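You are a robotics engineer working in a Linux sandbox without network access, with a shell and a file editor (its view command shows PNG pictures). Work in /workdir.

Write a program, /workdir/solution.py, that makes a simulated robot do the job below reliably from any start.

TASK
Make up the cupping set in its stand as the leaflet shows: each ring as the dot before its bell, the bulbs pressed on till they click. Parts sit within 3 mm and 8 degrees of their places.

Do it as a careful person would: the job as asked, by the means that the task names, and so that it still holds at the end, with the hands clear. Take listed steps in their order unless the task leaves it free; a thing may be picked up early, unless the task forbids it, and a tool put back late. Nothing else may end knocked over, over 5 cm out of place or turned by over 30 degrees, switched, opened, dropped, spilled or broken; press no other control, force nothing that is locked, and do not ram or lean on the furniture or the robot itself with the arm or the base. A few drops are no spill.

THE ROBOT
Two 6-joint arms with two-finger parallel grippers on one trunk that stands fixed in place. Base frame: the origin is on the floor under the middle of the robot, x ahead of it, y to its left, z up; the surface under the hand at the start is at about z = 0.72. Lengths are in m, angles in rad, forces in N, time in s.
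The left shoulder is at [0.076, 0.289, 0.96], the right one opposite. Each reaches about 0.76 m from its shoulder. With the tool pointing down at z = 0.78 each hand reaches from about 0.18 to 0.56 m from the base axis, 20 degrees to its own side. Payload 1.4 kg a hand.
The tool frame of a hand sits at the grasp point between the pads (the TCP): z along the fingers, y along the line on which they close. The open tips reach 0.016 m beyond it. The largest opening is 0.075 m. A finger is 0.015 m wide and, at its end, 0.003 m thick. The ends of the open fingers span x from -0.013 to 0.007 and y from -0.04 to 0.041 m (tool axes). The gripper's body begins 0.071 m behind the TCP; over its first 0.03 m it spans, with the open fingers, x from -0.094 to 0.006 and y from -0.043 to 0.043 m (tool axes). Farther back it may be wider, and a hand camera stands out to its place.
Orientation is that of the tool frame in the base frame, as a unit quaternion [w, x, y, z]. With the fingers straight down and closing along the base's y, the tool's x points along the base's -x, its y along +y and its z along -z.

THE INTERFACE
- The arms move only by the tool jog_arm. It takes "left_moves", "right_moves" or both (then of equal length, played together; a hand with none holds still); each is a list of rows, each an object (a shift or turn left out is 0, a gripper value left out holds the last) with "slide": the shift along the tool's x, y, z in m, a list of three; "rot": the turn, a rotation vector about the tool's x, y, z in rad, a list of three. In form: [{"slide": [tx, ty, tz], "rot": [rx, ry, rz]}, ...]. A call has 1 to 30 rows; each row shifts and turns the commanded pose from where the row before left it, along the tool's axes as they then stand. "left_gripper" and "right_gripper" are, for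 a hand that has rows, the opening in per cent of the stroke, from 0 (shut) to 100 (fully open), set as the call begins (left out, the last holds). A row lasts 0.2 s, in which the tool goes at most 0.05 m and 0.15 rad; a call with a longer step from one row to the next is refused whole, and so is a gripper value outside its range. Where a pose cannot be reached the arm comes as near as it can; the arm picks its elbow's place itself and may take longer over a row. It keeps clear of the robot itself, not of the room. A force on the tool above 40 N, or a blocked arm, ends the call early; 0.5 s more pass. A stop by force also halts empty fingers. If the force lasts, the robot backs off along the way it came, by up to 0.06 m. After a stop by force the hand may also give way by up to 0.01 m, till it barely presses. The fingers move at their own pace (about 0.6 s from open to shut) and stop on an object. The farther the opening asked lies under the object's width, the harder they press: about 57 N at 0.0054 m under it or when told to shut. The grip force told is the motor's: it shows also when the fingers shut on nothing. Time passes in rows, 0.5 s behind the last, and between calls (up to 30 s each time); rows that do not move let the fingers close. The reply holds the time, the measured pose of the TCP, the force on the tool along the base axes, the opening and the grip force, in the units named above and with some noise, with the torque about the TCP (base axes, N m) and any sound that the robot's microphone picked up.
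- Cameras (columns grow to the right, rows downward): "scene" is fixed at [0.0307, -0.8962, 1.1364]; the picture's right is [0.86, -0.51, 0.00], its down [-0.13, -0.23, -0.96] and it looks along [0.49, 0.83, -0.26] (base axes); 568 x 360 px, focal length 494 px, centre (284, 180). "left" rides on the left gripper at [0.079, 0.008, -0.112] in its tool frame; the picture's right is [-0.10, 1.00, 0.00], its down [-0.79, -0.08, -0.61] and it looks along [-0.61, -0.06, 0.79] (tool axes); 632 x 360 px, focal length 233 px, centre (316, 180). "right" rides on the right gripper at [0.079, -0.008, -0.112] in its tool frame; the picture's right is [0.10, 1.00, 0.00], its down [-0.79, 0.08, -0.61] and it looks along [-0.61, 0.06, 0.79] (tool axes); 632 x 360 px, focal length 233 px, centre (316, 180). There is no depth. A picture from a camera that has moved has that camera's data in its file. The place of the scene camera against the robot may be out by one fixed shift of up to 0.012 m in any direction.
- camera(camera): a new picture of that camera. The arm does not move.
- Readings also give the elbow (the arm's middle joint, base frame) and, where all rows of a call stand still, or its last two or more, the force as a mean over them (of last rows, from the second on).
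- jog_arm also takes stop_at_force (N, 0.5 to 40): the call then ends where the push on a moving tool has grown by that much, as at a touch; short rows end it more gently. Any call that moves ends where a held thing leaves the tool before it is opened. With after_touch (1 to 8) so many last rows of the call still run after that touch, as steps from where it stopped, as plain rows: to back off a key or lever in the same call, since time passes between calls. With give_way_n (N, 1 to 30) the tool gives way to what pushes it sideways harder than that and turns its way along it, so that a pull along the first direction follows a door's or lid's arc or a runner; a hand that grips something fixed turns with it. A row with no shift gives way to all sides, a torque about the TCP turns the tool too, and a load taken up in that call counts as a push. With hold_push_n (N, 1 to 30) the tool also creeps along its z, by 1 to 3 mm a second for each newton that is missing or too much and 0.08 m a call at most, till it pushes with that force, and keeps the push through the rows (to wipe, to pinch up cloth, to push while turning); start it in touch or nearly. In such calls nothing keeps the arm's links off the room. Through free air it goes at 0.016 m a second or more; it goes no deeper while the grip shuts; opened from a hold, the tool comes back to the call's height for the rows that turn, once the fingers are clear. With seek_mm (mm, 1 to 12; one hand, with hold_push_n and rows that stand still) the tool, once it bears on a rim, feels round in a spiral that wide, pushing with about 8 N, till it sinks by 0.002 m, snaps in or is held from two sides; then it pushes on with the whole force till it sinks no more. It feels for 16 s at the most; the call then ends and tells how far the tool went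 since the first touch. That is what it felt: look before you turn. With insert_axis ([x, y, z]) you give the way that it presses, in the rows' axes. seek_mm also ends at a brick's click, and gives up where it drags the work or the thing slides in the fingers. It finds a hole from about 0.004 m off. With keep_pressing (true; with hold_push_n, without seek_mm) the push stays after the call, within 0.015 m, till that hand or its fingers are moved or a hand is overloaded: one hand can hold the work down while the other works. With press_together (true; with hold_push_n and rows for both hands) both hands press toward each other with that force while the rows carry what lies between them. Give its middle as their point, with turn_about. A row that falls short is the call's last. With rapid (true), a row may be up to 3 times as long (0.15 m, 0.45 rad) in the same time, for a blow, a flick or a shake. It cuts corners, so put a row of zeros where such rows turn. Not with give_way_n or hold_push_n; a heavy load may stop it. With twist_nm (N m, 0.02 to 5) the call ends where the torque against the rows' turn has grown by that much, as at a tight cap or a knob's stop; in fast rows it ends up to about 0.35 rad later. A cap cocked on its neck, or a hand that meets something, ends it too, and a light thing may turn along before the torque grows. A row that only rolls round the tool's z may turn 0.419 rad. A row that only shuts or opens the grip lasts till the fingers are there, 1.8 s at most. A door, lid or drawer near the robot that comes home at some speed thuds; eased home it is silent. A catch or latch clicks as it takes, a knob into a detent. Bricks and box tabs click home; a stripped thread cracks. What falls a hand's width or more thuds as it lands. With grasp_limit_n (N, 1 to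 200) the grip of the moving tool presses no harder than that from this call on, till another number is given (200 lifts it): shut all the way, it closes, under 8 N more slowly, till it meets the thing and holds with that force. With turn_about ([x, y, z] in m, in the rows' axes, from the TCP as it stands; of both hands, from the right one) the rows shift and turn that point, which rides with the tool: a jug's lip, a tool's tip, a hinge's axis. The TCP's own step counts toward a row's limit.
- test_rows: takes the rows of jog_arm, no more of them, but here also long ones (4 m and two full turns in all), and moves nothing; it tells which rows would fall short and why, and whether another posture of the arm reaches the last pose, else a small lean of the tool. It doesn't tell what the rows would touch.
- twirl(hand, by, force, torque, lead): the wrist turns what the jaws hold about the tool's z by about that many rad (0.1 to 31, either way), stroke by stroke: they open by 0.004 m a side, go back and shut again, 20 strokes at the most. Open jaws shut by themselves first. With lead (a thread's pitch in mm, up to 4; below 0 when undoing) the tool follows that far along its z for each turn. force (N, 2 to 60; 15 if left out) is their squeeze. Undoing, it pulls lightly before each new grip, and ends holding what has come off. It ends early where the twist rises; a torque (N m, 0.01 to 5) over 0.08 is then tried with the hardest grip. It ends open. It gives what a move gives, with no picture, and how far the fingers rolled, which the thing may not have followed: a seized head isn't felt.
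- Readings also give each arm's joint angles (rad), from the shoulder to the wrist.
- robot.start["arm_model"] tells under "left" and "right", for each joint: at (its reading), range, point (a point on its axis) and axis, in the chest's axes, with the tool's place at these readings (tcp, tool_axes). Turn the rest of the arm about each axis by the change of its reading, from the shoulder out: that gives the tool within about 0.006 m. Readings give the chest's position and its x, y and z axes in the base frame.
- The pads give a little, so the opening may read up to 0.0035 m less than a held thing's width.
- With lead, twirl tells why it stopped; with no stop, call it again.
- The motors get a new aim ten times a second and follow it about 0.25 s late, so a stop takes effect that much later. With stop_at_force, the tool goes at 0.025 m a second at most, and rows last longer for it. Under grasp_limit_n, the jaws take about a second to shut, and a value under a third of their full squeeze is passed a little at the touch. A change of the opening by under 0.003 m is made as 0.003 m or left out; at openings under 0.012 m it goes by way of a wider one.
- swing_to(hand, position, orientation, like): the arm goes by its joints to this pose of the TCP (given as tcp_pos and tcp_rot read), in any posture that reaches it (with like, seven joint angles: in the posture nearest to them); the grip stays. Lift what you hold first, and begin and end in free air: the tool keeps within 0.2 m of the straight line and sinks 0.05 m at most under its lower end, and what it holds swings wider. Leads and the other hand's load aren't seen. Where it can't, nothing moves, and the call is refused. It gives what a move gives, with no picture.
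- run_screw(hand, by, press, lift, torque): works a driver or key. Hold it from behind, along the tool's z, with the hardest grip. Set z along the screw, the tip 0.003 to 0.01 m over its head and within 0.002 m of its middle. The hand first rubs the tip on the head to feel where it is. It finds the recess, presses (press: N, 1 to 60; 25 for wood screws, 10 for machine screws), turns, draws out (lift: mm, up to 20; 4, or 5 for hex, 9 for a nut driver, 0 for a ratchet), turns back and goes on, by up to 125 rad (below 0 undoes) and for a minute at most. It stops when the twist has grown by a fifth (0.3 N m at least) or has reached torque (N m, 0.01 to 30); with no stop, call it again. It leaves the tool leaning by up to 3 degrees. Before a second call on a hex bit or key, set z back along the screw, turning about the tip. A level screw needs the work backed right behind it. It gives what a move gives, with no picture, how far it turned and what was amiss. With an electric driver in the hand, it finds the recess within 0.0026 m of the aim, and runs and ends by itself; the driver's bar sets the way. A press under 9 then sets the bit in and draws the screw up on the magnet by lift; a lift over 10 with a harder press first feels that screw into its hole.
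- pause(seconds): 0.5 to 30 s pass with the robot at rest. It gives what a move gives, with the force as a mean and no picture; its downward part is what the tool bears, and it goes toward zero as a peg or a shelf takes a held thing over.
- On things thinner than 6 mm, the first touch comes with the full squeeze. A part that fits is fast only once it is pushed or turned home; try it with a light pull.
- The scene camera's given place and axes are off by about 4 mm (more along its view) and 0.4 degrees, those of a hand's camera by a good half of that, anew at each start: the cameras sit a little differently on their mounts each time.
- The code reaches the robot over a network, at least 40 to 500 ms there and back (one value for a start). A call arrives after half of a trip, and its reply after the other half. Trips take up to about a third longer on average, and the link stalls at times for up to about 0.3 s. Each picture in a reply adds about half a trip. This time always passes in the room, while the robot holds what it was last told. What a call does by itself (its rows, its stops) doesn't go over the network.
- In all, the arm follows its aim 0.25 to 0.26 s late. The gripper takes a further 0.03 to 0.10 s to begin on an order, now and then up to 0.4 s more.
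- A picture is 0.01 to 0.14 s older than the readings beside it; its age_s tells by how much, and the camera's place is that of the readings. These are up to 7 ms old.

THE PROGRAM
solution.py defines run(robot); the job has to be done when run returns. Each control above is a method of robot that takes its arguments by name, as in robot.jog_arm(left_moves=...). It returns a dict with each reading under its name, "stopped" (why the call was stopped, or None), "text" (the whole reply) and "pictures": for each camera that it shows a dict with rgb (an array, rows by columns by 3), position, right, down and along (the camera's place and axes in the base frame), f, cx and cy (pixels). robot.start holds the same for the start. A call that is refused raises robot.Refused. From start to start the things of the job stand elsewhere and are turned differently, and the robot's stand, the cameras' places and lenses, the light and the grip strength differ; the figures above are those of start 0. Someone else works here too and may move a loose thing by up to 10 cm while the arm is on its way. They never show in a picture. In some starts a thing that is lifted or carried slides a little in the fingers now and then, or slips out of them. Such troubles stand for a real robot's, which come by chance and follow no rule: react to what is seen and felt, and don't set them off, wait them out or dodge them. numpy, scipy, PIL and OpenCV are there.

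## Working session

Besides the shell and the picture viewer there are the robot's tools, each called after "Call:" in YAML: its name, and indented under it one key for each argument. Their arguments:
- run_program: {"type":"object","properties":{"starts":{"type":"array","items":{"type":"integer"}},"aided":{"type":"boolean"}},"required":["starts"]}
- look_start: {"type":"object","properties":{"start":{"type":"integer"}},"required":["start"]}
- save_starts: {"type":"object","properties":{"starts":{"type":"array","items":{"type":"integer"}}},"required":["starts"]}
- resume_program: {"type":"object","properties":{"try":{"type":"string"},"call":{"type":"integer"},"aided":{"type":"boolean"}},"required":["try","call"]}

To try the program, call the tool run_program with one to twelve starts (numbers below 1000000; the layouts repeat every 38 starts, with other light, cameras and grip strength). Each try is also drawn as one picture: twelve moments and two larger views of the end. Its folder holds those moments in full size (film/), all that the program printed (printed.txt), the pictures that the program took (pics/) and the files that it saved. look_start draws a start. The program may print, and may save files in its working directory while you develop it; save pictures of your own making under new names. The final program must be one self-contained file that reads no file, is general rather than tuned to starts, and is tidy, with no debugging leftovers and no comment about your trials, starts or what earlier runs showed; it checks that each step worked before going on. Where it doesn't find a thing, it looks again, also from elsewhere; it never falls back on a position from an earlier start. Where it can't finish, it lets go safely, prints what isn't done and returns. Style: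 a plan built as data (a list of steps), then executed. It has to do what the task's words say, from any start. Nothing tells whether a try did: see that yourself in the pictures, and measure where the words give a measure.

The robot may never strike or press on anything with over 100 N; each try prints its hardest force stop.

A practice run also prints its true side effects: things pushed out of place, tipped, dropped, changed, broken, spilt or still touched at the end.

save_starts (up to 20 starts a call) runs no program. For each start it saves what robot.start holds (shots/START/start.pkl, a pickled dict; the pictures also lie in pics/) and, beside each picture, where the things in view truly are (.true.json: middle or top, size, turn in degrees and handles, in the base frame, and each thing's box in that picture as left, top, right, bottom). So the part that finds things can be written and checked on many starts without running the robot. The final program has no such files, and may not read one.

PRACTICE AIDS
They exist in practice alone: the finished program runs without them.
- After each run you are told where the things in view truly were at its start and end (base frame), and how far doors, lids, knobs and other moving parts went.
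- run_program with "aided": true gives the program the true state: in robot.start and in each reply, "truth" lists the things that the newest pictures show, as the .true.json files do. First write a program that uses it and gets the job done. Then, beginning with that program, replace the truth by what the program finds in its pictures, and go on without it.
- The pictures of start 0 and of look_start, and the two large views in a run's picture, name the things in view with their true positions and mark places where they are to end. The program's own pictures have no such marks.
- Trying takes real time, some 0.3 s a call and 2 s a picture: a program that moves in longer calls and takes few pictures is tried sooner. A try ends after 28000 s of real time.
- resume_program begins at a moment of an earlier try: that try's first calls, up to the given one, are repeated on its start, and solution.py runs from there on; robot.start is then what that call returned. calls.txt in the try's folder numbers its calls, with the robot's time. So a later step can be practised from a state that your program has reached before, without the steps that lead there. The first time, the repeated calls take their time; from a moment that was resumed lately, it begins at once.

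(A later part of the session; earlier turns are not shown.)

```bash
cd /workdir && cat src/c_parts.py src/c_sight.py
```

```text
# ---------------------------------------------------------------- the parts
# Every part is a body of revolution. Its frame sits in the middle of its foot, with z along its axis.

@dataclass(eq=False)
class Shape:
    name: str
    look: str
    pieces: list  # convex pieces, each a list of (height, radius) in mm
    grips: list  # (height, radius) in mm where the fingers take it, and how much the planner dislikes that
    squeeze: float  # N
    give: float = .004  # by how much the opening may read less than its width
    bore: float = 0.0  # radius of a hole right through it
    blank: tuple = ()  # ranges of height that don't have its look

    def __post_init__(self):
        self.pieces = [np.array(p, float) / 1000 for p in self.pieces]
        self.skins = [(p[:, None, 1:] * circle(40) + p[:, None, :1] * UP).reshape(-1, 3) for p in self.pieces]
        self.skin = np.vstack(self.skins)
        self.profile = np.vstack(self.pieces)
        self.height, self.radius = self.profile.max(0)
        solid = np.zeros((600, 400), np.uint8)  # half millimetres, from 0.1 m under the foot
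        for p in self.pieces:
            corners = np.vstack([(p[0, 0], 0), p, (p[-1, 0], 0)])[:, ::-1] * 2000 + (0, 200)
            cv2.fillPoly(solid, [corners.round().astype(np.int32)], 1)
        outer, inner = (cv2.distanceTransform(m, cv2.DIST_L2, 5) for m in (1 - solid, solid))
        self.distances = (outer - np.maximum(inner - 1, 0)) / 2000

    def distance(self, P, points):
        local = in_frame(P, points)
        rows = np.clip(local[..., 2] * 2000 + 200.5, 0, 599).astype(int)
        return self.distances[rows, np.minimum(np.hypot(local[..., 0], local[..., 1]) * 2000 + .5, 399).astype(int)]

    def balls(self):
        z = np.arange(.002, self.height, .006)
        return z[:, None] * UP, np.interp(z, *self.profile[np.argsort(self.profile[:, 0], kind="stable")].T)


def bell(name, radius):
    r = radius * 1000
    dome = [(22 + 20 * np.sin(a), 7.7 + (r - 7.7) * np.cos(a)) for a in np.arange(0, 91, 15) * DEG]
    return Shape(name + " bell", "glass", [[(0, r)] + dome, [(40, 7.7), (51, 7.7)], [(51, 6), (62, 6)]],
                 [(47, 7.7, .5), (15, r, 0)], 35, blank=((.0015, .006),))


def ring(colour):
    return Shape(colour + " ring", colour, [[(0, 12.3), (10, 12.3)]], [(5, 12.3, 0)], 5, bore=.0083)


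BOTTLE = Shape("oil bottle", "brown", [[(0, 14), (2.5, 16), (57, 16), (63, 13), (68, 9)], [(68, 10.7), (86, 10.7)]],
               [(77, 10.7, 0), (48, 16, 0)], 35, blank=((.012, .050), (.067, .1)))
MUSHROOM = Shape("mushroom", "jade", [[(0, 6.5), (34, 6.5)], [(33, 10), (36, 17), (39, 18.8), (44, 16.6), (48, 11), (50, 4)]],
                 [(39, 18.8, 0)], 35)
BULB = Shape("bulb", "pink", [[(0, 10.5), (15, 10.5)],
                              [(29 - 18 * np.cos(a), 18 * np.sin(a)) for a in np.arange(30, 181, 15) * DEG]],
             [(29, 18, 0)], 20, give=.012)
BELLS = [bell(name, r) for name, r in zip(("tiny", "small", "medium", "large"), BELL_RADII)]
RINGS = [ring(colour) for colour in ("yellow", "green", "blue", "purple")]


@dataclass(eq=False)
class Part:
    shape: Shape
    pose: np.ndarray = None  # None while it is lost
    placed: bool = False

    def middle(self):
        return self.pose[:3, 3] + self.pose[:3, 2] * self.shape.height / 2


# ---------------------------------------------------------------- seeing the parts

# Colours as log(red / green), log(green / blue) and log(brightness), each against the board's.
PALETTE = {
    "pale": [(0, 0, 0), (.02, .03, -.4), (0, -.03, -.15), (-.07, -.08, .25), (-.03, -.06, .1), (.03, .04, -1)],
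    "mat": [(-.13, .04, -.15), (-.17, .08, -.7), (-.07, .03, -.3)],
    "wood": [(.18, .2, -.1), (.23, .3, -.6), (.1, .14, 0), (.07, .22, .1)],
    "dark": [(-.02, -.08, -1.9)],
    "glass": [(-.09, -.06, -.3), (-.16, -.04, -.4), (-.08, -.06, -.7)],
    "pink": [(.33, -.13, -.2), (.37, -.07, -.8), (.2, -.14, .05)],
    "brown": [(.36, .27, -1.3), (.2, .1, -1.6), (.45, .4, -1.2)],
    "jade": [(-.35, .18, -.35), (-.29, .2, -1.1)],
    "yellow": [(.05, .6, -.2), (.12, .95, -.7), (.05, .55, -1), (-.05, .4, 0), (.12, .7, -1.6)],
    "green": [(-.5, .33, -.8), (-.7, .55, -1.2), (-.42, .33, -1.5)],
    "blue": [(-.42, -.52, -.7), (-.3, -.35, -1.2)],
    "purple": [(.25, -.62, -.8), (.12, -.38, -1.2)],
}
ALIKE = {"jade": ["green"], "green": ["jade"], "brown": ["dark"]}
COLOUR_LOW, COLOUR_STEP, COLOUR_CELLS = np.array([-.8, -.8, -2.2]), np.array([.012, .012, .1]), (120, 150, 28)
LEAFLET_FOOT, LEAFLET_FACE = np.array([.172, 0, TABLE_Z]), unit(np.array([-.28, 0, .125]))


def level_grid(box, step, z=0.0):
    x, y = np.meshgrid(np.arange(box[0], box[1], step), np.arange(box[2], box[3], step), indexing="ij")
    return np.stack([x, y, 0 * x + z], -1)


def board_colour(view):
    points = level_grid(BOARD, .01, BOARD_Z).reshape(-1, 3)
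    pixels = view.project(points)
    colours = view.sample(view.rgb, pixels)
    usable = view.open_at(pixels) & ~inside(STAND, in_frame(view.stand, points), .005) & ~view.behind_stand(points)
    usable &= colours.max(1) < 251
    return np.median(colours[usable], 0) if usable.sum() > 150 else None


def colour_tables():
    """For each look and each cell of colours: 1 where it clearly is this look, -1 where it clearly isn't."""
    cells = np.stack(np.meshgrid(*(np.arange(n) for n in COLOUR_CELLS), indexing="ij"), -1).reshape(-1, 3)
    colours = (COLOUR_LOW + cells * COLOUR_STEP).astype(np.float32)
    distances = {look: np.minimum.reduce([norm((colours - np.float32(c)) * np.float32((1, 1, .2))) for c in samples])
                 for look, samples in PALETTE.items()}
    tables = {}
    for look in PALETTE:
        own = [look] + ALIKE.get(look, [])
        near = np.minimum.reduce([distances[n] for n in own])
        far = np.minimum.reduce([d for n, d in distances.items() if n not in own])
        tables[look] = np.clip(2.5 * (far - near) / (far + near + .02), -1, 1)
    return tables


COLOUR_TABLES = colour_tables()


def colour_features(rgb, white):
    logs = np.log(rgb + 5) - np.log(white + 5)
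    return np.stack([logs[..., 0] - logs[..., 1], logs[..., 1] - logs[..., 2], logs.mean(-1)], -1)


def sort_colours(view, white):
    """Gives the view its pixels' colour cells, and the pictures in which glass shows."""
    cells = np.round((colour_features(view.rgb, np.float32(white)) - COLOUR_LOW) / COLOUR_STEP).astype(int)
    view.cells = np.ravel_multi_index(np.moveaxis(cells, -1, 0), COLOUR_CELLS, mode="clip").astype(np.int32)
    view.blueness = np.log(view.rgb + 10) @ np.float32((-1.6, 0, .6))
    # Glass before wood looks pale, so pale counts as glass where nothing pale is behind.
    pale, wood = np.zeros((2,) + view.hidden.shape, np.uint8)
    view.paint(pale, level_grid(BOARD, .0099, BOARD_Z).reshape(-1, 3), 3)
    view.paint(pale, level_grid((0, .3, -.4, .4), .02).reshape(-1, 3)[:, [0, 1, 0]] * (.447, 1, 1) + LEAFLET_FOOT, 3)
    view.paint(wood, carry(view.stand, level_grid((-.064, .065, -.132, .133), .008, STAND_Z).reshape(-1, 3)), 0)
    glass = evidence(view, "glass")
    view.maps["glass"] = np.where(pale > wood, glass, np.maximum(glass, np.minimum(evidence(view, "pale"), .5)))


def evidence(view, look):
    if look not in view.maps:
        view.maps[look] = COLOUR_TABLES[look][view.cells]
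    return view.maps[look]


def outline(shape, view, P):
    """Points on the outline of a part in a view, their pixels and the directions that cross it outwards."""
    def hull(skin):
        points = carry(P, skin)
        pixels = view.project(points)
        order = cv2.convexHull(pixels.astype(np.float32), returnPoints=False)[:, 0]
        return np.c_[skin[:, 2], points, pixels][np.r_[order, order[0]]]

    def along(corners):
        way = np.r_[0, np.cumsum(norm(np.diff(corners[:, 4:], axis=0)))]
        count = int(np.clip(way[-1] / 3, 12, 80))
        at = ((np.arange(count) + .5) * way[-1] / count + np.array([[0], [-1], [1]])) % way[-1]
        here, before, after = np.stack([np.interp(at, way, c) for c in corners.T], -1)
        return np.c_[here, unit(after[:, 4:] - before[:, 4:])[:, ::-1] * (1, -1)]

    def outside(corners, edge):
        normals = unit(np.diff(corners[:, 4:], axis=0))[:, ::-1] * (1, -1)
        return (edge[:, 4:6] @ normals.T - np.sum(corners[1:, 4:] * normals, 1)).max(1)

    hulls, edges = [hull(skin) for skin in shape.skins], []
    for corners in hulls:
        edge = along(corners)
        for other in hulls:
            edge = edge if other is corners else edge[outside(other, edge) > 1.5]
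        edges.append(edge)
    if shape.bore:
        mouths = [hull(shape.bore * circle(40) + z * UP) for z in (0, shape.height)]
        for corners, other in (mouths, mouths[::-1]):
            edge = along(corners)
            edges.append(edge[outside(other, edge) < -1.5] * (1, 1, 1, 1, 1, 1, -1, -1))
    edge = np.vstack(edges)
    for low, high in shape.blank:
        edge = edge[(edge[:, 0] < low) | (edge[:, 0] > high)]
    return edge[:, 1:4], edge[:, 4:6], edge[:, 6:]


def scale_at(view, point):
    """Pixels per metre at this point; 0 if it is out of sight."""
    depth = (point - view.camera[:3, 3]) @ view.camera[:3, 2]
    return view.f / depth if depth > .05 and np.all(abs(view.project(point) - view.centre) < view.size / 2) else 0


def contrasts(shape, view, P, shifts, hidden=None):
    """For shifts of a part: the sum over its outline of how much it looks like an edge, and the share in sight."""
    points, _, normals = outline(shape, view, P)
    pixels = view.project(points + shifts[:, None])
    across = normals * scale_at(view, P[:3, 3] + P[:3, 2] * shape.height / 2) * .001
    seen = view.open_at(pixels, hidden) & ~view.behind_stand(points + .002 * UP)
    inner, outer = (5, 1.5) if shape.look == "glass" else (2, 2.5)
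    inner, outer = pixels - inner * across, pixels + outer * across
    look = evidence(view, shape.look)
    values = (view.sample(look, inner) - view.sample(look, outer)) / 2
    if shape.look == "glass":
        values = values / 2 + np.clip(view.sample(view.blueness, inner) - view.sample(view.blueness, outer), -.3, .3) / .6
    return (values * seen).mean(1), seen.mean(1)


def edge_offsets(shape, view, pixels, normals, reach, scale):
    """How far outside the predicted outline the part's edge shows, in pixels, and where it does."""
    if shape.look == "glass":
        half = int(np.clip(round(.004 * scale), 2, 12))
        values = view.profiles(view.blueness, pixels, normals, reach + half / 2 - 1)
        sums = np.cumsum(np.pad(values, ((0, 0), (1, 0))), 1)
        boxes = (sums[:, half:] - sums[:, :-half]) / half
        return strongest(boxes[:, :-half - 1] - boxes[:, half + 1:], reach, .06)
    values = view.profiles(evidence(view, shape.look), pixels, normals, reach)
    offsets, found = strongest(values[:, :-4] - values[:, 4:], reach, .35)
    values = view.profiles(view.rgb, pixels + offsets[:, None] * normals, normals, 2)
    change = unit(values[:, -2] - values[:, 3])[:, None]
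    finer, sharp = strongest(np.sum((values[:, 5:-1] - values[:, 1:-5]) * change, 2), 1.5, 10)
    return offsets + finer * sharp, found


# Heights on a bell, and how far inside its outline the glass there begins to look blue.
GLASS_INSETS = np.array([(1, 6, 13, 19, 25, 40, 43, 57, 60), (.2, 2.9, 2.6, 1.9, 1.5, 1.2, .2, .2, .9)]) / 1000
VIEW_BLUR = .0004  # how far the outline as a whole may be off in one view


def edge_equations(shape, view, P, reach, hidden):
    """Normal equations for the shift and turn of a part about its middle, from one view; and the edge counts."""
    middle = P[:3, 3] + P[:3, 2] * shape.height / 2
    scale = scale_at(view, middle)
    if not scale:
        return np.zeros((6, 6)), np.zeros(6), np.zeros(2)
    points, pixels, normals = outline(shape, view, P)
    seen = view.open_at(pixels, hidden)
    if not view.in_hand:
        seen &= ~view.behind_stand(points + .002 * UP)
    if seen.sum() < 6:
        return np.zeros((6, 6)), np.zeros(6), np.zeros(2)
    points, pixels, normals = points[seen], pixels[seen], normals[seen]
    insets = np.interp(in_frame(P, points)[:, 2:], *GLASS_INSETS) * scale * (shape.look == "glass")
    offsets, found = edge_offsets(shape, view, pixels - insets * normals, normals, max(2, round(reach * scale)), scale)
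    slopes = np.sum((view.project(points[:, None] + 1e-5 * np.eye(3)) - pixels[:, None]) * normals[:, None], 2) / 1e-5
    J = np.hstack([slopes, np.cross(points - middle, slopes), normals])
    spread = max(reach / 2.5, .001 if shape.look == "glass" else .0005) * scale + .3
    weights = found / (1 + (offsets / spread) ** 2) ** 2 / spread ** 2 / 2
    H, b = J.T @ (J * weights[:, None]), J.T @ (weights * offsets)
    gain = H[:6, 6:] @ inv(H[6:, 6:] + np.eye(2) / (VIEW_BLUR * scale) ** 2)
    counts = np.sum(found & (abs(offsets) < spread)), len(offsets)
    return H[:6, :6] - gain @ H[6:, :6], b[:6] - gain @ b[6:], np.array(counts)


def lowest_gap(shape, P, stand):
    """The point of a part that is nearest to the ground, and its height over it."""
    points = carry(P, shape.skin)
    gaps = points[:, 2] - ground(points, stand)
    return points[np.argmin(gaps)], gaps.min()


def fit_part(shape, start, sights, information, reaches, resting=False):
    """Fits a part's pose to its outline in (view, hidden) pairs.

    `information` tells how well the shift and turn about its middle are known at `start`. Returns the
    pose, the information on it, the number of edge points that fit and the number in sight."""
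    P, total = start, np.zeros(6)
    for reach in reaches:
        middle = P[:3, 3] + P[:3, 2] * shape.height / 2
        H, b, counts = (sum(x) for x in zip(*[edge_equations(shape, v, P, reach, hidden) for v, hidden in sights]))
        if resting:
            point, gap = lowest_gap(shape, P, sights[-1][0].stand)
            J, weight = np.r_[UP, np.cross(point - middle, UP)], 1 / (.0005 ** 2 + gap ** 2)
            H, b = H + weight * np.outer(J, J), b - weight * J * gap
        change = np.linalg.solve(H + information, b - information @ total)
        P, total = moved(P, middle, change), total + change
    return P, H + information, *counts


def loose(shift, angle):
    return np.diag(np.repeat([shift, angle], 3) ** -2.0)


def resting_pose(shape, middle, R, stand):
    P = pose(R, middle - R[:, 2] * shape.height / 2)
    under = carry(P, shape.skin)
    return shifted(P, UP * (ground(middle, stand) - under[:, 2].min()))


def level_around(spots, radius, stand):
    """Whether the ground is flat within this radius: no edge, peg or hole."""
    around = spots[..., None, :] + radius * circle(12)
    heights = ground(around, stand)
    return (np.ptp(heights, axis=-1) == 0) & np.all((heights < STAND_Z) & ~inside(PEGS, around), -1)


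def fit_resting(shape, start, sights, reaches=(.008, .006, .005, .004, .003, .003, .002, .0015)):
    """The pose of a part on the ground and how well it matches. It leans only if that matches clearly better."""
    def fitted(start, information, resting):
        P, _, fitting, in_sight = fit_part(shape, start, sights, information, reaches, resting)
        return P, match(shape, P, sights, fitting, in_sight)

    stand = sights[-1][0].stand
    P, score = fitted(start, loose(.01, .3), True)
    if shape.bore and P[2, 2] < 0:
        P = P @ pose(turn(0, np.pi), UP * shape.height)
    tilt = angle_between(P[:3, 2], UP)
    if tilt > 50 * DEG:
        return P, score
    middle = carry(start if start[2, 2] > .99 else P, UP[None] * shape.height / 2)[0]
    upright = fitted(resting_pose(shape, middle, np.eye(3), stand), np.diag([1e4, 1e4, 1e10, 1e7, 1e7, 1e7]), False)
    margin = .2 if tilt < 5 * DEG or level_around(middle, shape.radius + .004, stand) else .04
    return (P, score) if score > upright[1] + margin else upright


SEARCHED = (-.33, .17, -.42, .345)
LYING = [turn(2, yaw) @ turn(1, tilt) for tilt in (75 * DEG, 100 * DEG) for yaw in np.arange(0, 360, 30) * DEG]
LEANING = [turn(2, yaw) @ turn(1, tilt) for tilt in (30 * DEG, 90 * DEG) for yaw in np.arange(0, 360, 60) * DEG]


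def spots(look, views, box, heights, count):
    """Places at which most views show this look, the clearest first."""
    cell = .004
    points = level_grid(box, cell)
    points[..., 2] = ground(points, views[-1].stand)
    points = points + np.multiply.outer(heights, UP)[:, None, None]
    total, weight = np.zeros(points.shape[:-1]), np.full(points.shape[:-1], .7)
    for view in views:
        pixels = view.project(points)
        seen = view.open_at(pixels) & ~view.behind_stand(points)
        total += seen * view.sample(evidence(view, look), pixels)
        weight += seen
    scores = np.array([cv2.blur(np.maximum(layer + .3, 0), (5, 5)) for layer in total / weight]).max(0)
    found = []
    for _ in range(count):
        best = np.unravel_index(np.argmax(scores), scores.shape)
        if scores[best] < .15:
            break
        found.append(points[0][best] - heights[0] * UP)
        scores[norm(points[0][..., :2] - found[-1][:2]) < .03] = 0
    return found


def best_views(views, point, count):
    useful = [v for v in views if scale_at(v, point) and v.open_at(v.project(point))]
    return sorted(useful, key=lambda v: norm(v.camera[:3, 3] - point))[:count]


def likeliest_poses(shape, spot, views, count=3):
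    """Resting poses near the spot that match the views best."""
    stand = views[-1].stand
    shifts = level_grid((-.015, .016, -.015, .016), .003).reshape(-1, 3)
    shifts[:, 2] = ground(spot + shifts, stand) - spot[2]
    tried = []
    for R in [np.eye(3)] + (LEANING if shape.bore else LYING):
        P = resting_pose(shape, spot, R, stand)
        values, shares = (sum(x) for x in zip(*[contrasts(shape, v, P, shifts) for v in views]))
        scores = values / (shares + .5)
        tried.append((scores.max() + .05 * (R[2, 2] == 1), shifted(P, shifts[np.argmax(scores)])))
    return [P for _, P in sorted(tried, key=lambda t: -t[0])[:count]]


def clarity(shape, P, sights):
    """How clearly a part shows at this pose: 1 at best, 0 for not at all; and in how many views."""
    values, shares = (sum(x)[0] for x in zip(*[contrasts(shape, v, P, np.zeros((1, 3)), hidden) for v, hidden in sights]))
    return values / (shares + .3), shares


def match(shape, P, sights, fitting, in_sight):
    return (clarity(shape, P, sights)[0] + fitting / (in_sight + 5)) / 2


def masked(view, part, parts):
    """The view, with the pixels that the hand or other parts hide of this part."""
    hidden = view.hidden.copy()
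    eye = view.camera[:3, 3]
    for other in parts:
        if other is not part and other.pose is not None:
            if other.shape.look == part.shape.look or norm(other.middle() - eye) < norm(part.middle() - eye):
                for skin in other.shape.skins:
                    view.paint(hidden, carry(other.pose, skin), 2)
    return view, hidden


def find_parts(lost, known, views, box=SEARCHED):
    """Gives poses to those of the lost parts that the views show clearly."""
    finds = []
    for look in {part.shape.look for part in lost}:
        shapes = {part.shape for part in lost if part.shape.look == look}
        count = sum(part.shape.look == look for part in lost + known) + 2
        for spot in spots(look, views, box, SPOT_HEIGHTS.get(look, (.006,)), count):
            near = best_views(views, spot + .01 * UP, 5)
            for shape in shapes if near else ():
                sights = [masked(v, Part(shape, pose(p=spot)), known) for v in near]
                for start in likeliest_poses(shape, spot, near):
                    P, score = fit_resting(shape, start, sights)
                    finds.append((score, Part(shape, P)))
    taken = list(known)
    for score, find in sorted(finds, key=lambda f: -f[0]):
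        part = next((p for p in lost if p.shape is find.shape and p.pose is None), None)
        if part and score > CLEAR and all(o.shape.distance(o.pose, find.middle()) > .005 and
                                          find.shape.distance(find.pose, o.middle()) > .005 for o in taken):
            part.pose, part.score = find.pose, score
            taken.append(part)
    return finds


CLEAR = .2
SPOT_HEIGHTS = {"glass": (.016, .028), "pink": (.022,), "brown": (.005, .016, .058), "jade": (.016, .04)}
```

```bash
cd /workdir && cat src/d_hand.py src/e_arm.py
```

```text
# ---------------------------------------------------------------- the hand

FULL_OPENING = .075
FINGER_FRONT = .0058
# A finger from its tip to its root, in the tool frame: z, thickness, x of its back edge.
FINGER = np.array([(15.5, 2.6, -4.8), (8, 4, -11.8), (0, 5.4, -18.6), (-10, 7.1, -24.7), (-20, 11, -31.2),
                   (-30, 15.2, -37.8), (-42, 22, -60), (-52, 29, -88), (-64, 36, -92)]) / 1000


def hand_outline(width):
    """Convex pieces of the hand, as its own camera sees them."""
    pieces = [np.array(list(itertools.product((-.094, .007), (-.05, .05), (-.06, -.10))))]
    for s, ends in itertools.product((-1, 1), (FINGER[:4], FINGER[3:6], FINGER[5:])):
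        corners = [(x, y, z) for z, thick, back in ends
                   for x, y in ((FINGER_FRONT, 0), (FINGER_FRONT, thick), (back, 0), (back, .0025))]
        pieces.append((np.array(corners) + (0, width / 2, 0)) * (1, s, 1))
    return pieces


def hand_balls(width):
    """Balls that cover the hand: their middles in the tool frame, and their radii."""
    finger = []
    for z in np.array([15.5, 11, 5, -3, -12, -21, -30, -41, -52, -62]) / 1000:
        thick, back = (np.interp(-z, -FINGER[:, 0], FINGER[:, k]) for k in (1, 2))
        inset = min(thick / 2, .007) if z < .015 else 0
        for x in np.linspace(FINGER_FRONT - inset, back + inset, 3 if z > -.035 else 5):
            across = {inset, thick - inset} if x > back / 2 else {inset}
            finger += [(x, width / 2 + y, z, inset) for y in across]
    body = [(x, y, -.078, .014) for x in np.linspace(-.084, -.004, 4) for y in (-.034, -.011, .011, .034)]
    body += [(-.044, 0, z, .034) for z in (-.115, -.145, -.175)]
    body += [(x, 0, -.122, .012) for x in (0, .02, .04, .06)] + [(.087, y, -.121, .021) for y in (-.007, .007)]
    balls = np.vstack([finger, np.array(finger) * (1, -1, 1, 1), body])
    return balls[:, :3], balls[:, 3]


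def finger_edges(width):
    """Points on the outline of the open fingers, with the directions along it and out of it."""
    z, thick, back = FINGER[:6].T
    outer, inner = np.c_[0 * z + FINGER_FRONT, thick, z], np.c_[back, 0 * z, z]
    tip = np.array([(FINGER_FRONT, 0, z[0])])
    found = []
    for line, out in ((outer, (0, 1, 0)), (np.vstack([tip, inner]), (0, -1, 0)), (np.vstack([tip, outer[:1]]), UP)):
        for s, (a, b), share in itertools.product((-1, 1), zip(line, line[1:]), (.125, .375, .625, .875)):
            found.append(np.array([a + share * (b - a) + (0, width / 2, 0), unit(b - a), out]) * (1, s, 1))
    return np.swapaxes(found, 0, 1)


def fit_fingers(sightings, mount):
    """The camera's pose in the frame of the fingers, from (view, width) of the empty, open hand."""
    x = np.zeros(6)
    for reach in (10, 7, 4, 3, 2):
        camera, edges = from_twist(x) @ mount, []
        for view, width in sightings:
            points, along, out = finger_edges(width)
            pixels, normals = view.across(points, along, out, camera)
            light = view.rgb.max(2)
            values = view.profiles(light, pixels, normals, reach)
            dark = values[:, :-4]
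            offsets, roughly = strongest((values[:, 4:] - dark) / (dark + 40) * (dark < 130), reach, .3)
            pixels = pixels + offsets[:, None] * normals
            values = view.profiles(light, pixels, normals, 2)
            offsets, found = strongest(values[:, 4:] - values[:, :-4], 2, 25)
            edges.append(np.hstack([points, normals, pixels + offsets[:, None] * normals])[roughly & found])
        points, normals, seen = np.split(np.vstack(edges), (3, 5), 1)
        x, _, _ = robust_fit(lambda v: np.sum((view.project(points, from_twist(v) @ mount) - seen) * normals, 1),
                             x, np.diag(np.repeat([.0023, .004], 3) ** -2), reach / 3, 2)
    return from_twist(x) @ mount


# ---------------------------------------------------------------- an arm and where it truly is

SIDES = {"left": 1, "right": -1}
MOUNTS = {"left": from_twist((.07941, .00773, -.11245, -.4967, -.54725, 1.60191)),
          "right": from_twist((.07934, -.00782, -.11152, -.53367, -.48385, 1.41544))}

# The faults of an arm: shift and turn of its base, joint offsets, shift and turn of the camera on
# the hand, sag per torque and play of each joint, and how far it falls short when stretched.
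# Their usual values and their spreads:
FAULT_USUAL = np.r_[np.zeros(18), 0, .0005, .0005, .008, .024, 0, .0019, .0002, .0002, .0002, .0005, .0004, 0]
FAULT_SPREAD = np.r_[.05, .05, .008, .015, .02, .08, 1e-4, .015, .015, .045, .03, .05, [.0025] * 3, [.003] * 3,
                     1e-5, .0004, .0007, .001, .004, 1e-5, .0004, .0003, .0003, .0003, .0005, .0005, .1]
SHORTFALL = np.array([0, -.55, 1, -.5, 0, 0])
PLAY_WIDTH = .002
FLEX = np.diag(np.repeat([.003, .015], 3) ** 2)  # what a push on the hand adds to the covariance of its pose


def stretch(q):
    return np.maximum(0, -.72 - q[..., 2:3])


def unmodelled(q):
    """The covariance of what the faults leave unexplained of the camera's pose."""
    return np.diag(np.repeat([.00045 + .005 * stretch(q)[0], .0008 + .008 * stretch(q)[0]], 3) ** 2)


class Setback(Exception):
    """Something went otherwise than planned, so the robot has to look again."""


class Arm:
    """Moves one arm, and learns from pictures of the stand how its readings differ from the truth."""

    def __init__(self, robot, side):
        self.robot, self.side = robot, side
        self.home = pose(p=(.06, .3 * SIDES[side], .96))
        self.base = None  # the chain's base in the world frame, once the stand has been found
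        self.faults, self.doubt = FAULT_USUAL.copy(), np.diag(FAULT_SPREAD ** 2)
        self.sightings = []
        self.last_fix = None
        self.hand_eye = MOUNTS[side]  # the camera in the frame of the fingers
        self.play, self.lead, self.q = np.zeros(6), np.zeros(6), None
        self.white = None
        self.read(robot.start)
        self.command = forward(self.q)
        self.clicked = False

    def read(self, reply):
        s = SIDES[self.side]
        q = np.array(reply[self.side + "_joint angles"])[[0, 1, 3, 4, 5, 6]]
        q = (q - np.array([0, 0, 1, 1, 1, 0]) * np.pi / 2) * (-s, 1, 1, 1, s, s)
        self.refine(q, pose(forward(q)[:3, :3], reply[self.side + "_tcp_pos"] - self.home[:3, 3]))
        self.width = reply[self.side + "_width"]
        self.reply = reply

    def refine(self, q, reading):
        """Takes the joint angles near `q` that give this reading of the tool's pose."""
        for _ in range(2):
            J = jacobian(q)
            q = q + np.linalg.solve(J.T @ J + 1e-5 * np.eye(6), J.T @ difference(reading, forward(q)))
        if self.q is not None:
            self.play = np.clip(self.play + (q - self.q) / PLAY_WIDTH, -1, 1)
        self.q = q

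    # -- the model

    def camera_by_model(self, faults, q, play, torques):
        true_q = q + faults[6:12] + faults[18:24] * torques - faults[24:30] * play + faults[30] * stretch(q) * SHORTFALL
        return self.base @ from_twist(faults[:6]) @ forward(true_q) @ from_twist(faults[12:18]) @ MOUNTS[self.side]

    def fix(self, q):
        """What the last picture showed beyond the model; it fades with the distance from there."""
        if self.last_fix is None:
            return np.eye(4)
        return from_twist(self.last_fix[1] * np.exp(-(norm(q - self.last_fix[0]) / .4) ** 2))

    def camera(self):
        return self.camera_by_model(self.faults, self.q, self.play, weight_torques(self.q)) @ self.fix(self.q)

    def tool(self):
        return self.camera() @ inv(self.hand_eye)

    def tool_at(self, q):
        return self.camera_by_model(self.faults, q, 0, weight_torques(q)) @ inv(self.hand_eye)

    def joints_for(self, tools):
        """The joint readings at which the fingers truly have these poses; NaN where out of reach."""
        flange = self.hand_eye @ inv(from_twist(self.faults[12:18]) @ MOUNTS[self.side])
        true_q = backward(inv(self.base @ from_twist(self.faults[:6])) @ tools @ flange)
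        q = true_q - self.faults[6:12] - self.faults[18:24] * weight_torques(true_q)
        return q - self.faults[30] / (1 - self.faults[30]) * stretch(q) * SHORTFALL

    def slack(self, q):
        """How far the joints stay from their ends and the elbow from being stretched."""
        both = np.stack([q, q + self.faults[6:12]])
        room = np.minimum(both - LOW, HIGH - both).min((0, -1))
        return np.nan_to_num(np.minimum(room, (both[..., 2].min(0) + 1.1) / 2), nan=-1)

    def misfits(self, faults, sightings):
        q, play, torques, seen = (np.array([s[k] for s in sightings]) for k in range(4))
        T = inv(seen) @ self.camera_by_model(faults, q, play, torques)
        return np.hstack([T[:, :3, 3], Rotation.from_matrix(T[:, :3, :3]).as_rotvec()])

    def slopes(self, sightings):
        now = self.misfits(self.faults, sightings)
        changed = [self.misfits(self.faults + 1e-6 * e, sightings) for e in np.eye(len(self.faults))]
        return now, np.moveaxis(np.array(changed) - now, 0, -1) / 1e-6

    def learn(self):
        for _ in range(2):
            misfit, J = self.slopes(self.sightings)
            W = np.array([s[4] for s in self.sightings])
            W = W / (1 + np.einsum("ni,nij,nj->n", misfit, W, misfit) / 30)[:, None, None] if _ else W
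            H = np.einsum("nia,nij,njb->ab", J, W, J) + np.diag(FAULT_SPREAD ** -2)
            pull = np.einsum("nia,nij,nj->a", J, W, misfit) + (self.faults - FAULT_USUAL) / FAULT_SPREAD ** 2
            self.doubt = inv(H)
            self.faults = self.faults - self.doubt @ pull

    def picture(self, stand):
        picture = self.robot.camera(camera=self.side)["pictures"][self.side]
        axes = Rotation.from_matrix(np.array([picture[k] for k in ("right", "down", "along")]).T).as_matrix()
        given = pose(axes, picture["position"])
        self.refine(self.q, inv(self.home) @ given @ inv(MOUNTS[self.side]))
        view = View(picture, self.hand_eye, stand)
        for piece in hand_outline(self.width):
            view.paint(view.hidden, piece, 4)
        view.camera = given if self.base is None else self.camera()
        return view

    def find_stand(self, view):
        """Looks for the stand all over the first picture, and so places the arm in the world."""
        given, spread = view.camera, np.diag(np.repeat([.03, .06], 3) ** 2)
        guesses = stand_candidates(view, (.53, 0), np.arange(-20, 21, 5) * DEG, np.arange(-.1, .11, .05))
        seen = max((track_stand(view, guess, spread, (14, 10, 7, 4, 2, 2)) for guess in guesses), key=lambda s: s.fitting)
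        if not seen.good() or seen.fitting < 150:
            return False
        offset = seen.camera @ inv(given)
        level = turn(2, np.arctan2(offset[1, 0], offset[0, 0]))
        self.base = pose(level, (seen.camera[:3, 3] - level @ given[:3, 3]) * (1, 1, 0)) @ self.home
        self.take_sighting(view, seen, spread, None)
        return True

    def locate(self, view, hidden, touching):
        """Corrects the view's poses, and the arm's model, by the edges of the stand and the board in it.

        Where they aren't as expected, either the stand has slid or the model is worse than thought."""
        state = (self.q, self.play, weight_torques(self.q))
        guess = self.camera_by_model(self.faults, *state)
        J = self.slopes([state + (guess,)])[1][0]
        usual = J @ self.doubt @ J.T + unmodelled(self.q) + FLEX * touching
        explanations = []
        for penalty, spread, slide in ((0, usual, 1e-6), (10, usual, .008), (15, 25 * usual, 1e-6)):
            blur = 1.5 * view.f * ((np.sqrt(np.trace(spread[:3, :3])) + slide) / .25 + np.sqrt(np.trace(spread[3:, 3:])))
            seen = track_stand(view, guess, spread, [r for r in (14, 10, 7, 5) if r < blur] + [3, 2], hidden, slide=slide)
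            change = to_twist(inv(guess) @ seen.camera)
            score = seen.fitting - change @ np.linalg.solve(spread, change) / 2 - penalty
            explanations.append((score * seen.good(), seen))
            if touching or score > seen.in_sight * .9 - 10:
                break
        seen = max(explanations, key=lambda e: e[0])[1]
        self.last_fix = None
        if seen.good() and touching:
            self.last_fix = self.q, to_twist(inv(guess) @ seen.camera)
        elif seen.good():
            self.take_sighting(view, seen, usual, hidden)
        view.camera = self.camera()
        return seen

    def take_sighting(self, view, seen, spread, hidden):
        seen = track_stand(view, seen.camera, 400 * spread, (2,), hidden, seen.stand)
        weight = inv(inv(seen.information + 1e-6 * inv(spread)) + unmodelled(self.q))
        self.sightings = self.sightings[:10] + self.sightings[10:][-50:]
        self.sightings.append((self.q, self.play, weight_torques(self.q), seen.camera, weight))
        self.learn()
        self.last_fix = self.q, unmodelled(self.q) @ weight @ to_twist(inv(self.camera()) @ seen.camera)
        view.camera, view.stand = self.camera(), seen.stand

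    # -- moves

    def jog(self, commands, step=.045, opening=None, rest=0, **options):
        """Leads the commanded pose through these poses. Returns whether it got there."""
        rows = []
        for goal in commands:
            v = to_twist(inv(self.command) @ goal)
            count = int(max(norm(v[:3]) / step, norm(v[3:]) / min(.14, 4 * step))) + 1
            path = [self.command @ from_twist(v * k / count) for k in range(count + 1)]
            moves = [to_twist(inv(a) @ b) for a, b in zip(path, path[1:])]
            rows += [{"slide": m[:3].tolist(), "rot": m[3:].tolist()} for m in moves]
            self.command = goal
        rows += [{"slide": [0, 0, 0]}] * rest
        if opening is not None:
            options[self.side + "_gripper"] = float(np.clip(opening / FULL_OPENING, 0, 1) * 100)
        for first in range(0, len(rows), 30):
            self.read(self.robot.jog_arm(**{self.side + "_moves": rows[first:first + 30]}, **options))
            self.clicked |= "heard: snap" in self.reply["text"]
            if self.reply["stopped"] or "out of reach" in self.reply["text"]:
                self.command, self.lead = forward(self.q), np.zeros(6)
                if self.reply["stopped"]:
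                    raise Setback(self.reply["stopped"])
                return False
        return True

    def travel(self, path, **options):
        """Moves through these joint angles."""
        self.lead = np.zeros(6)
        return self.jog(forward(path[1:]), **options)

    def aim_for(self, goal):
        q = self.q + self.joints_for(goal) - self.joints_for(self.tool())
        if np.isnan(q).any():
            raise Setback("a pose is out of reach")
        return q

    def led(self, q):
        T = forward(q)
        return moved(T, T[:3, 3], self.lead)

    def edge_to(self, goal, gain=.6, **options):
        """A short straight move of the fingers to a true pose. It learns by how much the arm trails."""
        q = self.aim_for(goal)
        self.jog([self.led(q)], **options)
        limit = np.repeat([.012, .04], 3)
        self.lead = np.clip(self.lead + gain * difference(forward(q), forward(self.q)), -limit, limit)

    def miss(self, goal, point=np.zeros(3)):
        """How far a point that rides with the fingers is from where this pose has it."""
        return carry(goal, point[None])[0] - carry(self.tool(), point[None])[0]

    def settle(self, goal, sideways, upright, point=np.zeros(3), tries=5):
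        for _ in range(tries):
            miss = self.miss(goal, point)
            if norm(miss[:2]) < sideways and abs(miss[2]) < upright:
                break
            self.edge_to(goal)

    def leaning(self, q, push, point=np.zeros(3)):
        """The joint command under which the soft arm stays at q and pushes with this force at a point of the hand."""
        frames = chain(q)
        at = carry(frames[-1], point[None])[..., 0, :]
        torques = np.stack([np.sum(np.cross(at - F[..., :3, 3], push) * F[..., :3, a], -1)
                            for F, a in zip(frames, JOINT_AXES)], -1)
        return q + torques * (1 / STIFFNESS + self.faults[18:24])
```

```bash
cd /workdir && cat src/f_plan.py src/h_steps.py
```

```text
# ---------------------------------------------------------------- room for the hand

DISH, DISH_Z = (-.16, .08, .345, .6), TABLE_Z + .055
SOCKET, SOCKET_Z = (.101, .123, .179, .201), BOARD_Z + .012


def box_distance(box, top, p):
    gaps = np.stack([np.maximum(box[0] - p[..., 0], p[..., 0] - box[1]),
                     np.maximum(box[2] - p[..., 1], p[..., 1] - box[3]), p[..., 2] - top], -1)
    return norm(np.maximum(gaps, 0)) + np.minimum(gaps.max(-1), 0)


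class World:
    def __init__(self):
        self.stand = np.eye(4)
        self.parts = []

    def but(self, *parts):
        """A copy without these parts."""
        world = copy.copy(self)
        world.parts = [p for p in self.parts if p.pose is not None and p not in parts]
        return world

    def where(self, place):
        return self.stand @ place.pose if place.depth else place.pose

    def floor_distance(self, points):
        return np.minimum.reduce([points[..., 2] - TABLE_Z, box_distance(BOARD, BOARD_Z, points),
                                  box_distance(SOCKET, SOCKET_Z, points),
                                  box_distance(STAND, STAND_Z, in_frame(self.stand, points))])

    def thing_distance(self, points):
        gaps = np.minimum((points - LEAFLET_FOOT) @ LEAFLET_FACE, box_distance(DISH, DISH_Z, points))
        for part in self.but().parts:
            near = np.all(abs(points - part.middle()) < .085, -1)
            gaps[near] = np.minimum(gaps[near], part.shape.distance(part.pose, points[near]))
        return gaps

    def room(self, tools, balls):
        """The least gap between the balls of a hand at these poses and anything else.

        The heights of the table, board and stand are known so well that the fingertips may come nearer to them."""
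        points, radii = carry(tools, balls[0]), balls[1]
        floor = self.floor_distance(points) - radii
        floor = np.where(radii < .005, floor * 4, floor)
        return np.minimum(floor, self.thing_distance(points) - radii).min(-1)


# ---------------------------------------------------------------- choosing how to take a part

SPINS = pose(turn(2, np.arange(0, 360, 7.5) * DEG))
TILTS = np.arange(-105, 106, 5) * DEG
DEPTHS = (.004, .007, .009, .011, .0125)  # of the grip along the fingers, beyond the TCP
FINGER_GAP = .006
LIFT = .035
HARDEST_PUSH = 32
AWKWARD = 3.5  # from this cost on, a detour is looked for


@dataclass(eq=False)
class Hold:
    """A way to hold a part: the pose of the fingers and the point between them in its frame, and their opening."""
    tool: np.ndarray
    grip: np.ndarray
    width: float
    cost: float


@dataclass(eq=False)
class Place:
    """Where a part's foot is to go: on the ground, or `depth` into or onto something on the stand, in its frame."""
    pose: np.ndarray
    depth: float = 0.0
    clicks: bool = False


@dataclass(eq=False)
class Transfer:
    part: Part
    place: Place
    arm: Arm
    hold: Hold
    take: np.ndarray  # poses of the fingers
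    leave: np.ndarray
    cost: float


@functools.cache
def holds_of(shape):
    holds = []
    for height, radius, dislike in shape.grips:
        grip, width = UP * height / 1000, 2 * radius / 1000
        points, radii = hand_balls(width + .003)
        for tilt in TILTS:
            tools = tool_pose(grip, 0, tilt) @ pose(p=-np.outer(DEPTHS, UP))
            free = (shape.distance(np.eye(4), carry(tools, points)) - radii).min(1) > .0007
            holds += [Hold(tools[k], grip, width, dislike + 60 * DEPTHS[k]) for k in np.flatnonzero(free)]
    return holds


def reach(world, arm, P, holds, wanted=None, pressing=False):
    """For each hold of a part at P, the best pose of the fingers and what it costs (inf: none)."""
    tools = P @ SPINS @ np.array([h.tool for h in holds])[:, None]
    costs = np.full(tools.shape[:2], np.inf)
    which = np.nonzero((tools[..., 2, 2] < -.1) & (True if wanted is None else wanted[:, None]))
    q = arm.joints_for(tools[which])
    slack = arm.slack(q)
    which, q, slack = tuple(w[slack > .02] for w in which), q[slack > .02], slack[slack > .02]
    slack = np.minimum(slack, arm.slack(arm.joints_for(shifted(tools[which], UP * LIFT))) + .01)
    if pressing:
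        slack = np.minimum(slack, arm.slack(arm.leaning(q, -HARDEST_PUSH * UP)) + .01)
    widths, room = np.array([h.width for h in holds])[which[0]], np.ones(len(q))
    for width, rise in itertools.product(set(widths), (0, .015, LIFT)):
        chosen = (widths == width) & (slack > .02) & (room > .002)
        balls = hand_balls(min(width + 2 * FINGER_GAP, FULL_OPENING))
        room[chosen] = np.minimum(room[chosen], world.room(shifted(tools[which][chosen], UP * rise), balls))
    lean = np.arccos(-tools[which][:, 2, 2])
    cost = (np.maximum(0, 1 - room / .012) ** 2 * 3 + np.maximum(0, 1 - slack / .15) ** 2 * 2
            + lean ** 2 + .3 * q[:, 4] ** 2 + .1 * q[:, 5] ** 2 + 4 * np.maximum(0, -.6 - q[:, 2]))
    costs[which] = np.where((slack > .02) & (room > .002), cost, np.inf)
    best = np.arange(len(holds)), np.argmin(costs, 1)
    return tools[best], costs[best]


def transfers(world, arms, part, places):
    """The best way to bring the part to each of the places in one go."""
    holds, world = holds_of(part.shape), world.but(part)
    options = [[] for _ in places]
    for arm in arms:
        takes, take_costs = reach(world, arm, part.pose, holds)
        for place, found in zip(places, options):
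            leaves, costs = reach(world, arm, world.where(place), holds, np.isfinite(take_costs), place.clicks)
            costs = costs + take_costs + [h.cost for h in holds]
            k = np.argmin(costs)
            found.append(Transfer(part, place, arm, holds[k], takes[k], leaves[k], costs[k]))
    return [min(found, key=lambda t: t.cost) for found in options]


def free_places(world, shape, R, near, count):
    """Some flat and roomy places on the ground for a part turned by R."""
    spots = level_grid((-.24, .07, -.22, .221), .02).reshape(-1, 3)
    spots[:, 2] = ground(spots, world.stand)
    flat = level_around(spots, .035 if R[2, 2] < .9 else shape.radius + .008, world.stand)
    lifted = spots + .02 * UP
    room = np.minimum(world.thing_distance(lifted), box_distance(STAND, 1, in_frame(world.stand, lifted)))
    costs = np.where(flat & (room > shape.radius + .02), norm(spots - near) - 4 * np.minimum(room, .07), np.inf)
    places = []
    while len(places) < count and np.isfinite(costs.min()):
        spot = spots[np.argmin(costs)]
        places.append(Place(resting_pose(shape, spot, R, world.stand)))
        costs[norm(spots - spot) < .08] = np.inf
    return places


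def detour(world, later, arms, part, place):
    """The best way to a place by way of the ground: its first leg, and the cost of both.

    The second leg is made in the world as it is `later`."""
    stops = free_places(world.but(part), part.shape, np.eye(3), part.middle(), 7)
    if part.pose[2, 2] < .5 and not part.shape.bore:
        for yaw in np.arange(0, 360, 60) * DEG:
            stops += free_places(world.but(part), part.shape, turn(2, yaw) @ part.pose[:3, :3], part.middle(), 3)
    best = None, np.inf
    for first in sorted(transfers(world, arms, part, stops), key=lambda t: t.cost):
        if first.cost + .5 < best[1]:
            cost = first.cost + transfers(later.but(part), arms, Part(part.shape, first.place.pose), [place])[0].cost
            best = min(best, (first, cost), key=lambda b: b[1])
    return best


def easier_move(world, arms, direct):
    """A move to make instead of an awkward one: the part by way of the ground, or a neighbour out of the way."""
    part, options = direct.part, [(direct, direct.cost - 1)]
    options.append(detour(world, world, arms, part, direct.place))
    for other in world.but(part).parts:
        if not other.placed and norm(other.middle() - part.middle()) < .13:
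            then = transfers(world.but(other), arms, part, [direct.place])[0].cost
            if then < direct.cost - 2:
                stops = free_places(world.but(other), other.shape, np.eye(3), other.middle(), 7)
                options += [(t, t.cost + then) for t in transfers(world, arms, other, stops)
                            if norm(t.place.pose[:3, 3] - part.middle()) > .1]
    return min(options, key=lambda o: o[1])[0]


def raised(arm, q, height):
    """Joint angles with the fingers near where q has them, but at least at this height."""
    T = arm.tool_at(q)
    outward = unit((T[:3, 3] - arm.base[:3, 3]) * (1, 1, 0))
    leans, pulls = (a.ravel() for a in np.meshgrid(np.arange(0, 50, 5) * DEG, np.arange(0, .08, .01)))
    turns = Rotation.from_rotvec(np.outer(leans, np.cross(outward, UP))).as_matrix()
    options = arm.joints_for(pose(turns @ T[:3, :3], T[:3, 3] + UP * max(0, height - T[2, 3]) - np.outer(pulls, outward)))
    costs = np.where(arm.slack(options) > .03, leans + 10 * pulls, np.inf)
    return options[np.argmin(costs)] if np.isfinite(costs.min()) else q


def joint_path(waypoints):
    path = [waypoints[0]]
    for a, b in zip(waypoints, waypoints[1:]):
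        path.extend(np.linspace(a, b, int(abs(b - a).max() / .06) + 2)[1:])


def route(world, arm, goal, balls):
    """Joint angles that lead from where the arm is to `goal`, no higher than the things between need."""
    best = None
    for height in (0, .80, .84, .87, .90, .93, .97):
        path = joint_path([arm.q, raised(arm, arm.q, height), raised(arm, goal, height), goal])
        tools = arm.tool_at(path)
        from_ends = np.minimum(norm(tools[:, :3, 3] - tools[0, :3, 3]), norm(tools[:, :3, 3] - tools[-1, :3, 3]))
        room = world.room(tools, balls)
        spare = (room - np.minimum(.02, min(room[0], room[-1]) - .002 + .25 * from_ends)).min()
        if best is None or spare > best[0]:
            best = spare, path
        if spare >= 0:
            break
    return best[1]


def viewpoint(world, arm, point, seen_from=(), lowest=0.0):
    """Joint angles from which the hand's camera sees the point well, and not as it did from `seen_from`."""
    outward = point - arm.base[:3, 3]
    grid = np.meshgrid(np.arange(-75, 76, 15) * DEG, np.arange(-25, 56, 8) * DEG, (.17, .2, .23, .26, .3, .34))
    sideways, tilts, distances = (a.ravel() for a in grid)
    tools = tool_pose((0, 0, 0), np.arctan2(outward[1], outward[0]) + sideways, tilts)
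    sight = tools[:, :3, :3] @ unit(np.array([-.33, 0, 1]))
    tools = shifted(tools, point - distances[:, None] * sight - tools[:, :3, :3] @ arm.hand_eye[:3, 3])
    q, balls = arm.joints_for(tools), hand_balls(FULL_OPENING)
    costs = 6 * distances + (np.arccos(-sight[:, 2]) - .35) ** 2 + .15 * sideways ** 2
    for place in seen_from:
        costs += 2 * np.maximum(0, 1 - angle_between(sight, point - place) / .6)
    usable = (arm.slack(q) > .05) & (carry(tools, balls[0])[..., 2].min(1) > lowest)
    usable[usable] = world.room(tools[usable], balls) > .02
    return q[usable][np.argmin(costs[usable])] if usable.any() else None


# ---------------------------------------------------------------- the plan

RING_HEIGHT, BULB_HEIGHT = .040, .0505  # over the bell's foot


@dataclass(eq=False)
class Step:
    """Put a part of this shape in this place. The steps of one stage may be taken in any order."""
    stage: int
    name: str
    shape: Shape
    place: Place
    part: Part = None  # once it is done


def ring_order(views):
    """For each seat, the ring that has the colour of its dot."""
    scores = np.zeros((4, 4))
    for view, (i, y), (k, ring) in itertools.product(views, enumerate(SEAT_Y), enumerate(RINGS)):
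        pixels = view.project(carry(view.stand, (DOT_X, y, STAND_Z) + .002 * circle(6)))
        scores[i, k] += np.mean(view.sample(evidence(view, ring.look), pixels) * view.open_at(pixels))
    return [RINGS[k] for k in linear_sum_assignment(-scores)[1]]


def make_plan(rings):
    def on_stand(x, y, z, depth, clicks=False):
        return Place(pose(p=(x, y, z)), depth, clicks)

    plan = [Step(1, "the oil bottle in its hole", BOTTLE, on_stand(*BOTTLE_HOLE[:2], STAND_Z - .016, .016)),
            Step(2, "the mushroom in its hole", MUSHROOM, on_stand(*MUSHROOM_HOLE[:2], STAND_Z - .015, .015))]
    seat = STAND_Z - SEAT_DEPTH
    for bell, ring, y in zip(BELLS, rings, SEAT_Y):
        plan += [Step(3, f"the {bell.name} in its seat", bell, on_stand(SEAT_X, y, seat, SEAT_DEPTH)),
                 Step(4, f"the {ring.name} on the {bell.name}", ring,
                      on_stand(SEAT_X, y, seat + RING_HEIGHT, bell.height - RING_HEIGHT)),
                 Step(5, f"a bulb on the {bell.name}", BULB,
                      on_stand(SEAT_X, y, seat + BULB_HEIGHT, bell.height - BULB_HEIGHT, True))]
    return sorted(plan, key=lambda step: step.stage)


def early_move(world, arms, plan):
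    """A move to make first, if the bottle or the mushroom in their holes would bar the way to a later part."""
    later = world.but()
    for step in plan:
        part = next((p for p in later.parts if p.shape is step.shape and not p.placed), None)
        if step.part or not part:
            continue
        if step.stage > 1 and part.middle()[0] > STAND[0]:
            then = transfers(later, arms, part, [step.place])[0].cost
            if then > AWKWARD:
                first, cost = detour(world, later, arms, part, step.place)
                if cost < then - .5:
                    return first
        if step.stage < 3:
            later.parts = later.but(part).parts + [Part(part.shape, world.where(step.place), True)]
    return None


def next_move(world, arms, steps):
    """The easiest of these steps, and the move that does it or makes it easier."""
    parts = [p for p in world.but().parts if not p.placed and any(p.shape is step.shape for step in steps)]
    options, costs = {}, np.full((len(parts), len(steps)), 1000.0)
    for i, part in enumerate(parts):
        fitting = [k for k, step in enumerate(steps) if step.shape is part.shape]
        for k, transfer in zip(fitting, transfers(world, arms, part, [steps[k].place for k in fitting])):
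            options[i, k], costs[i, k] = transfer, min(transfer.cost, 20)
    pairs = [pair for pair in zip(*linear_sum_assignment(costs)) if pair in options]
    if not pairs:
        raise Setback(f"the {steps[0].shape.name} can't be found")
    i, k = min(pairs, key=lambda pair: costs[pair])
    transfer = options[i, k] if costs[i, k] < AWKWARD else easier_move(world, arms, options[i, k])
    if not np.isfinite(transfer.cost):
        raise Setback(f"the {transfer.part.shape.name} can't be reached")
    return steps[k], transfer


def execute(worker, plan):
    world, arms, setbacks = worker.world, worker.arms, 0
    while setbacks < MOST_SETBACKS and not all(step.part for step in plan):
        stage = min(step.stage for step in plan if not step.part)
        try:
            step, transfer = None, early_move(world, arms, plan) if stage < 3 else None
            if transfer is None:
                step, transfer = next_move(world, arms, [s for s in plan if s.stage == stage and not s.part])
            worker.carry_out(transfer)
            if transfer.part.placed:
                step.part = transfer.part
        except Setback as setback:
            print("setback:", setback)
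            note("SETBACK", str(setback))
            setbacks += 1
            worker.let_go()
            worker.take_stock()


MOST_SETBACKS = 3


def run(robot):
    worker = Worker(robot)
    worker.world.parts = [Part(shape) for shape in [BOTTLE, MUSHROOM] + BELLS + RINGS + [BULB] * 4]
    plan = make_plan(ring_order(worker.take_stock()))
    execute(worker, plan)
    worker.go(worker.rest(worker.arm))
    for step in plan:
        if not step.part:
            print("not done:", step.name)
```

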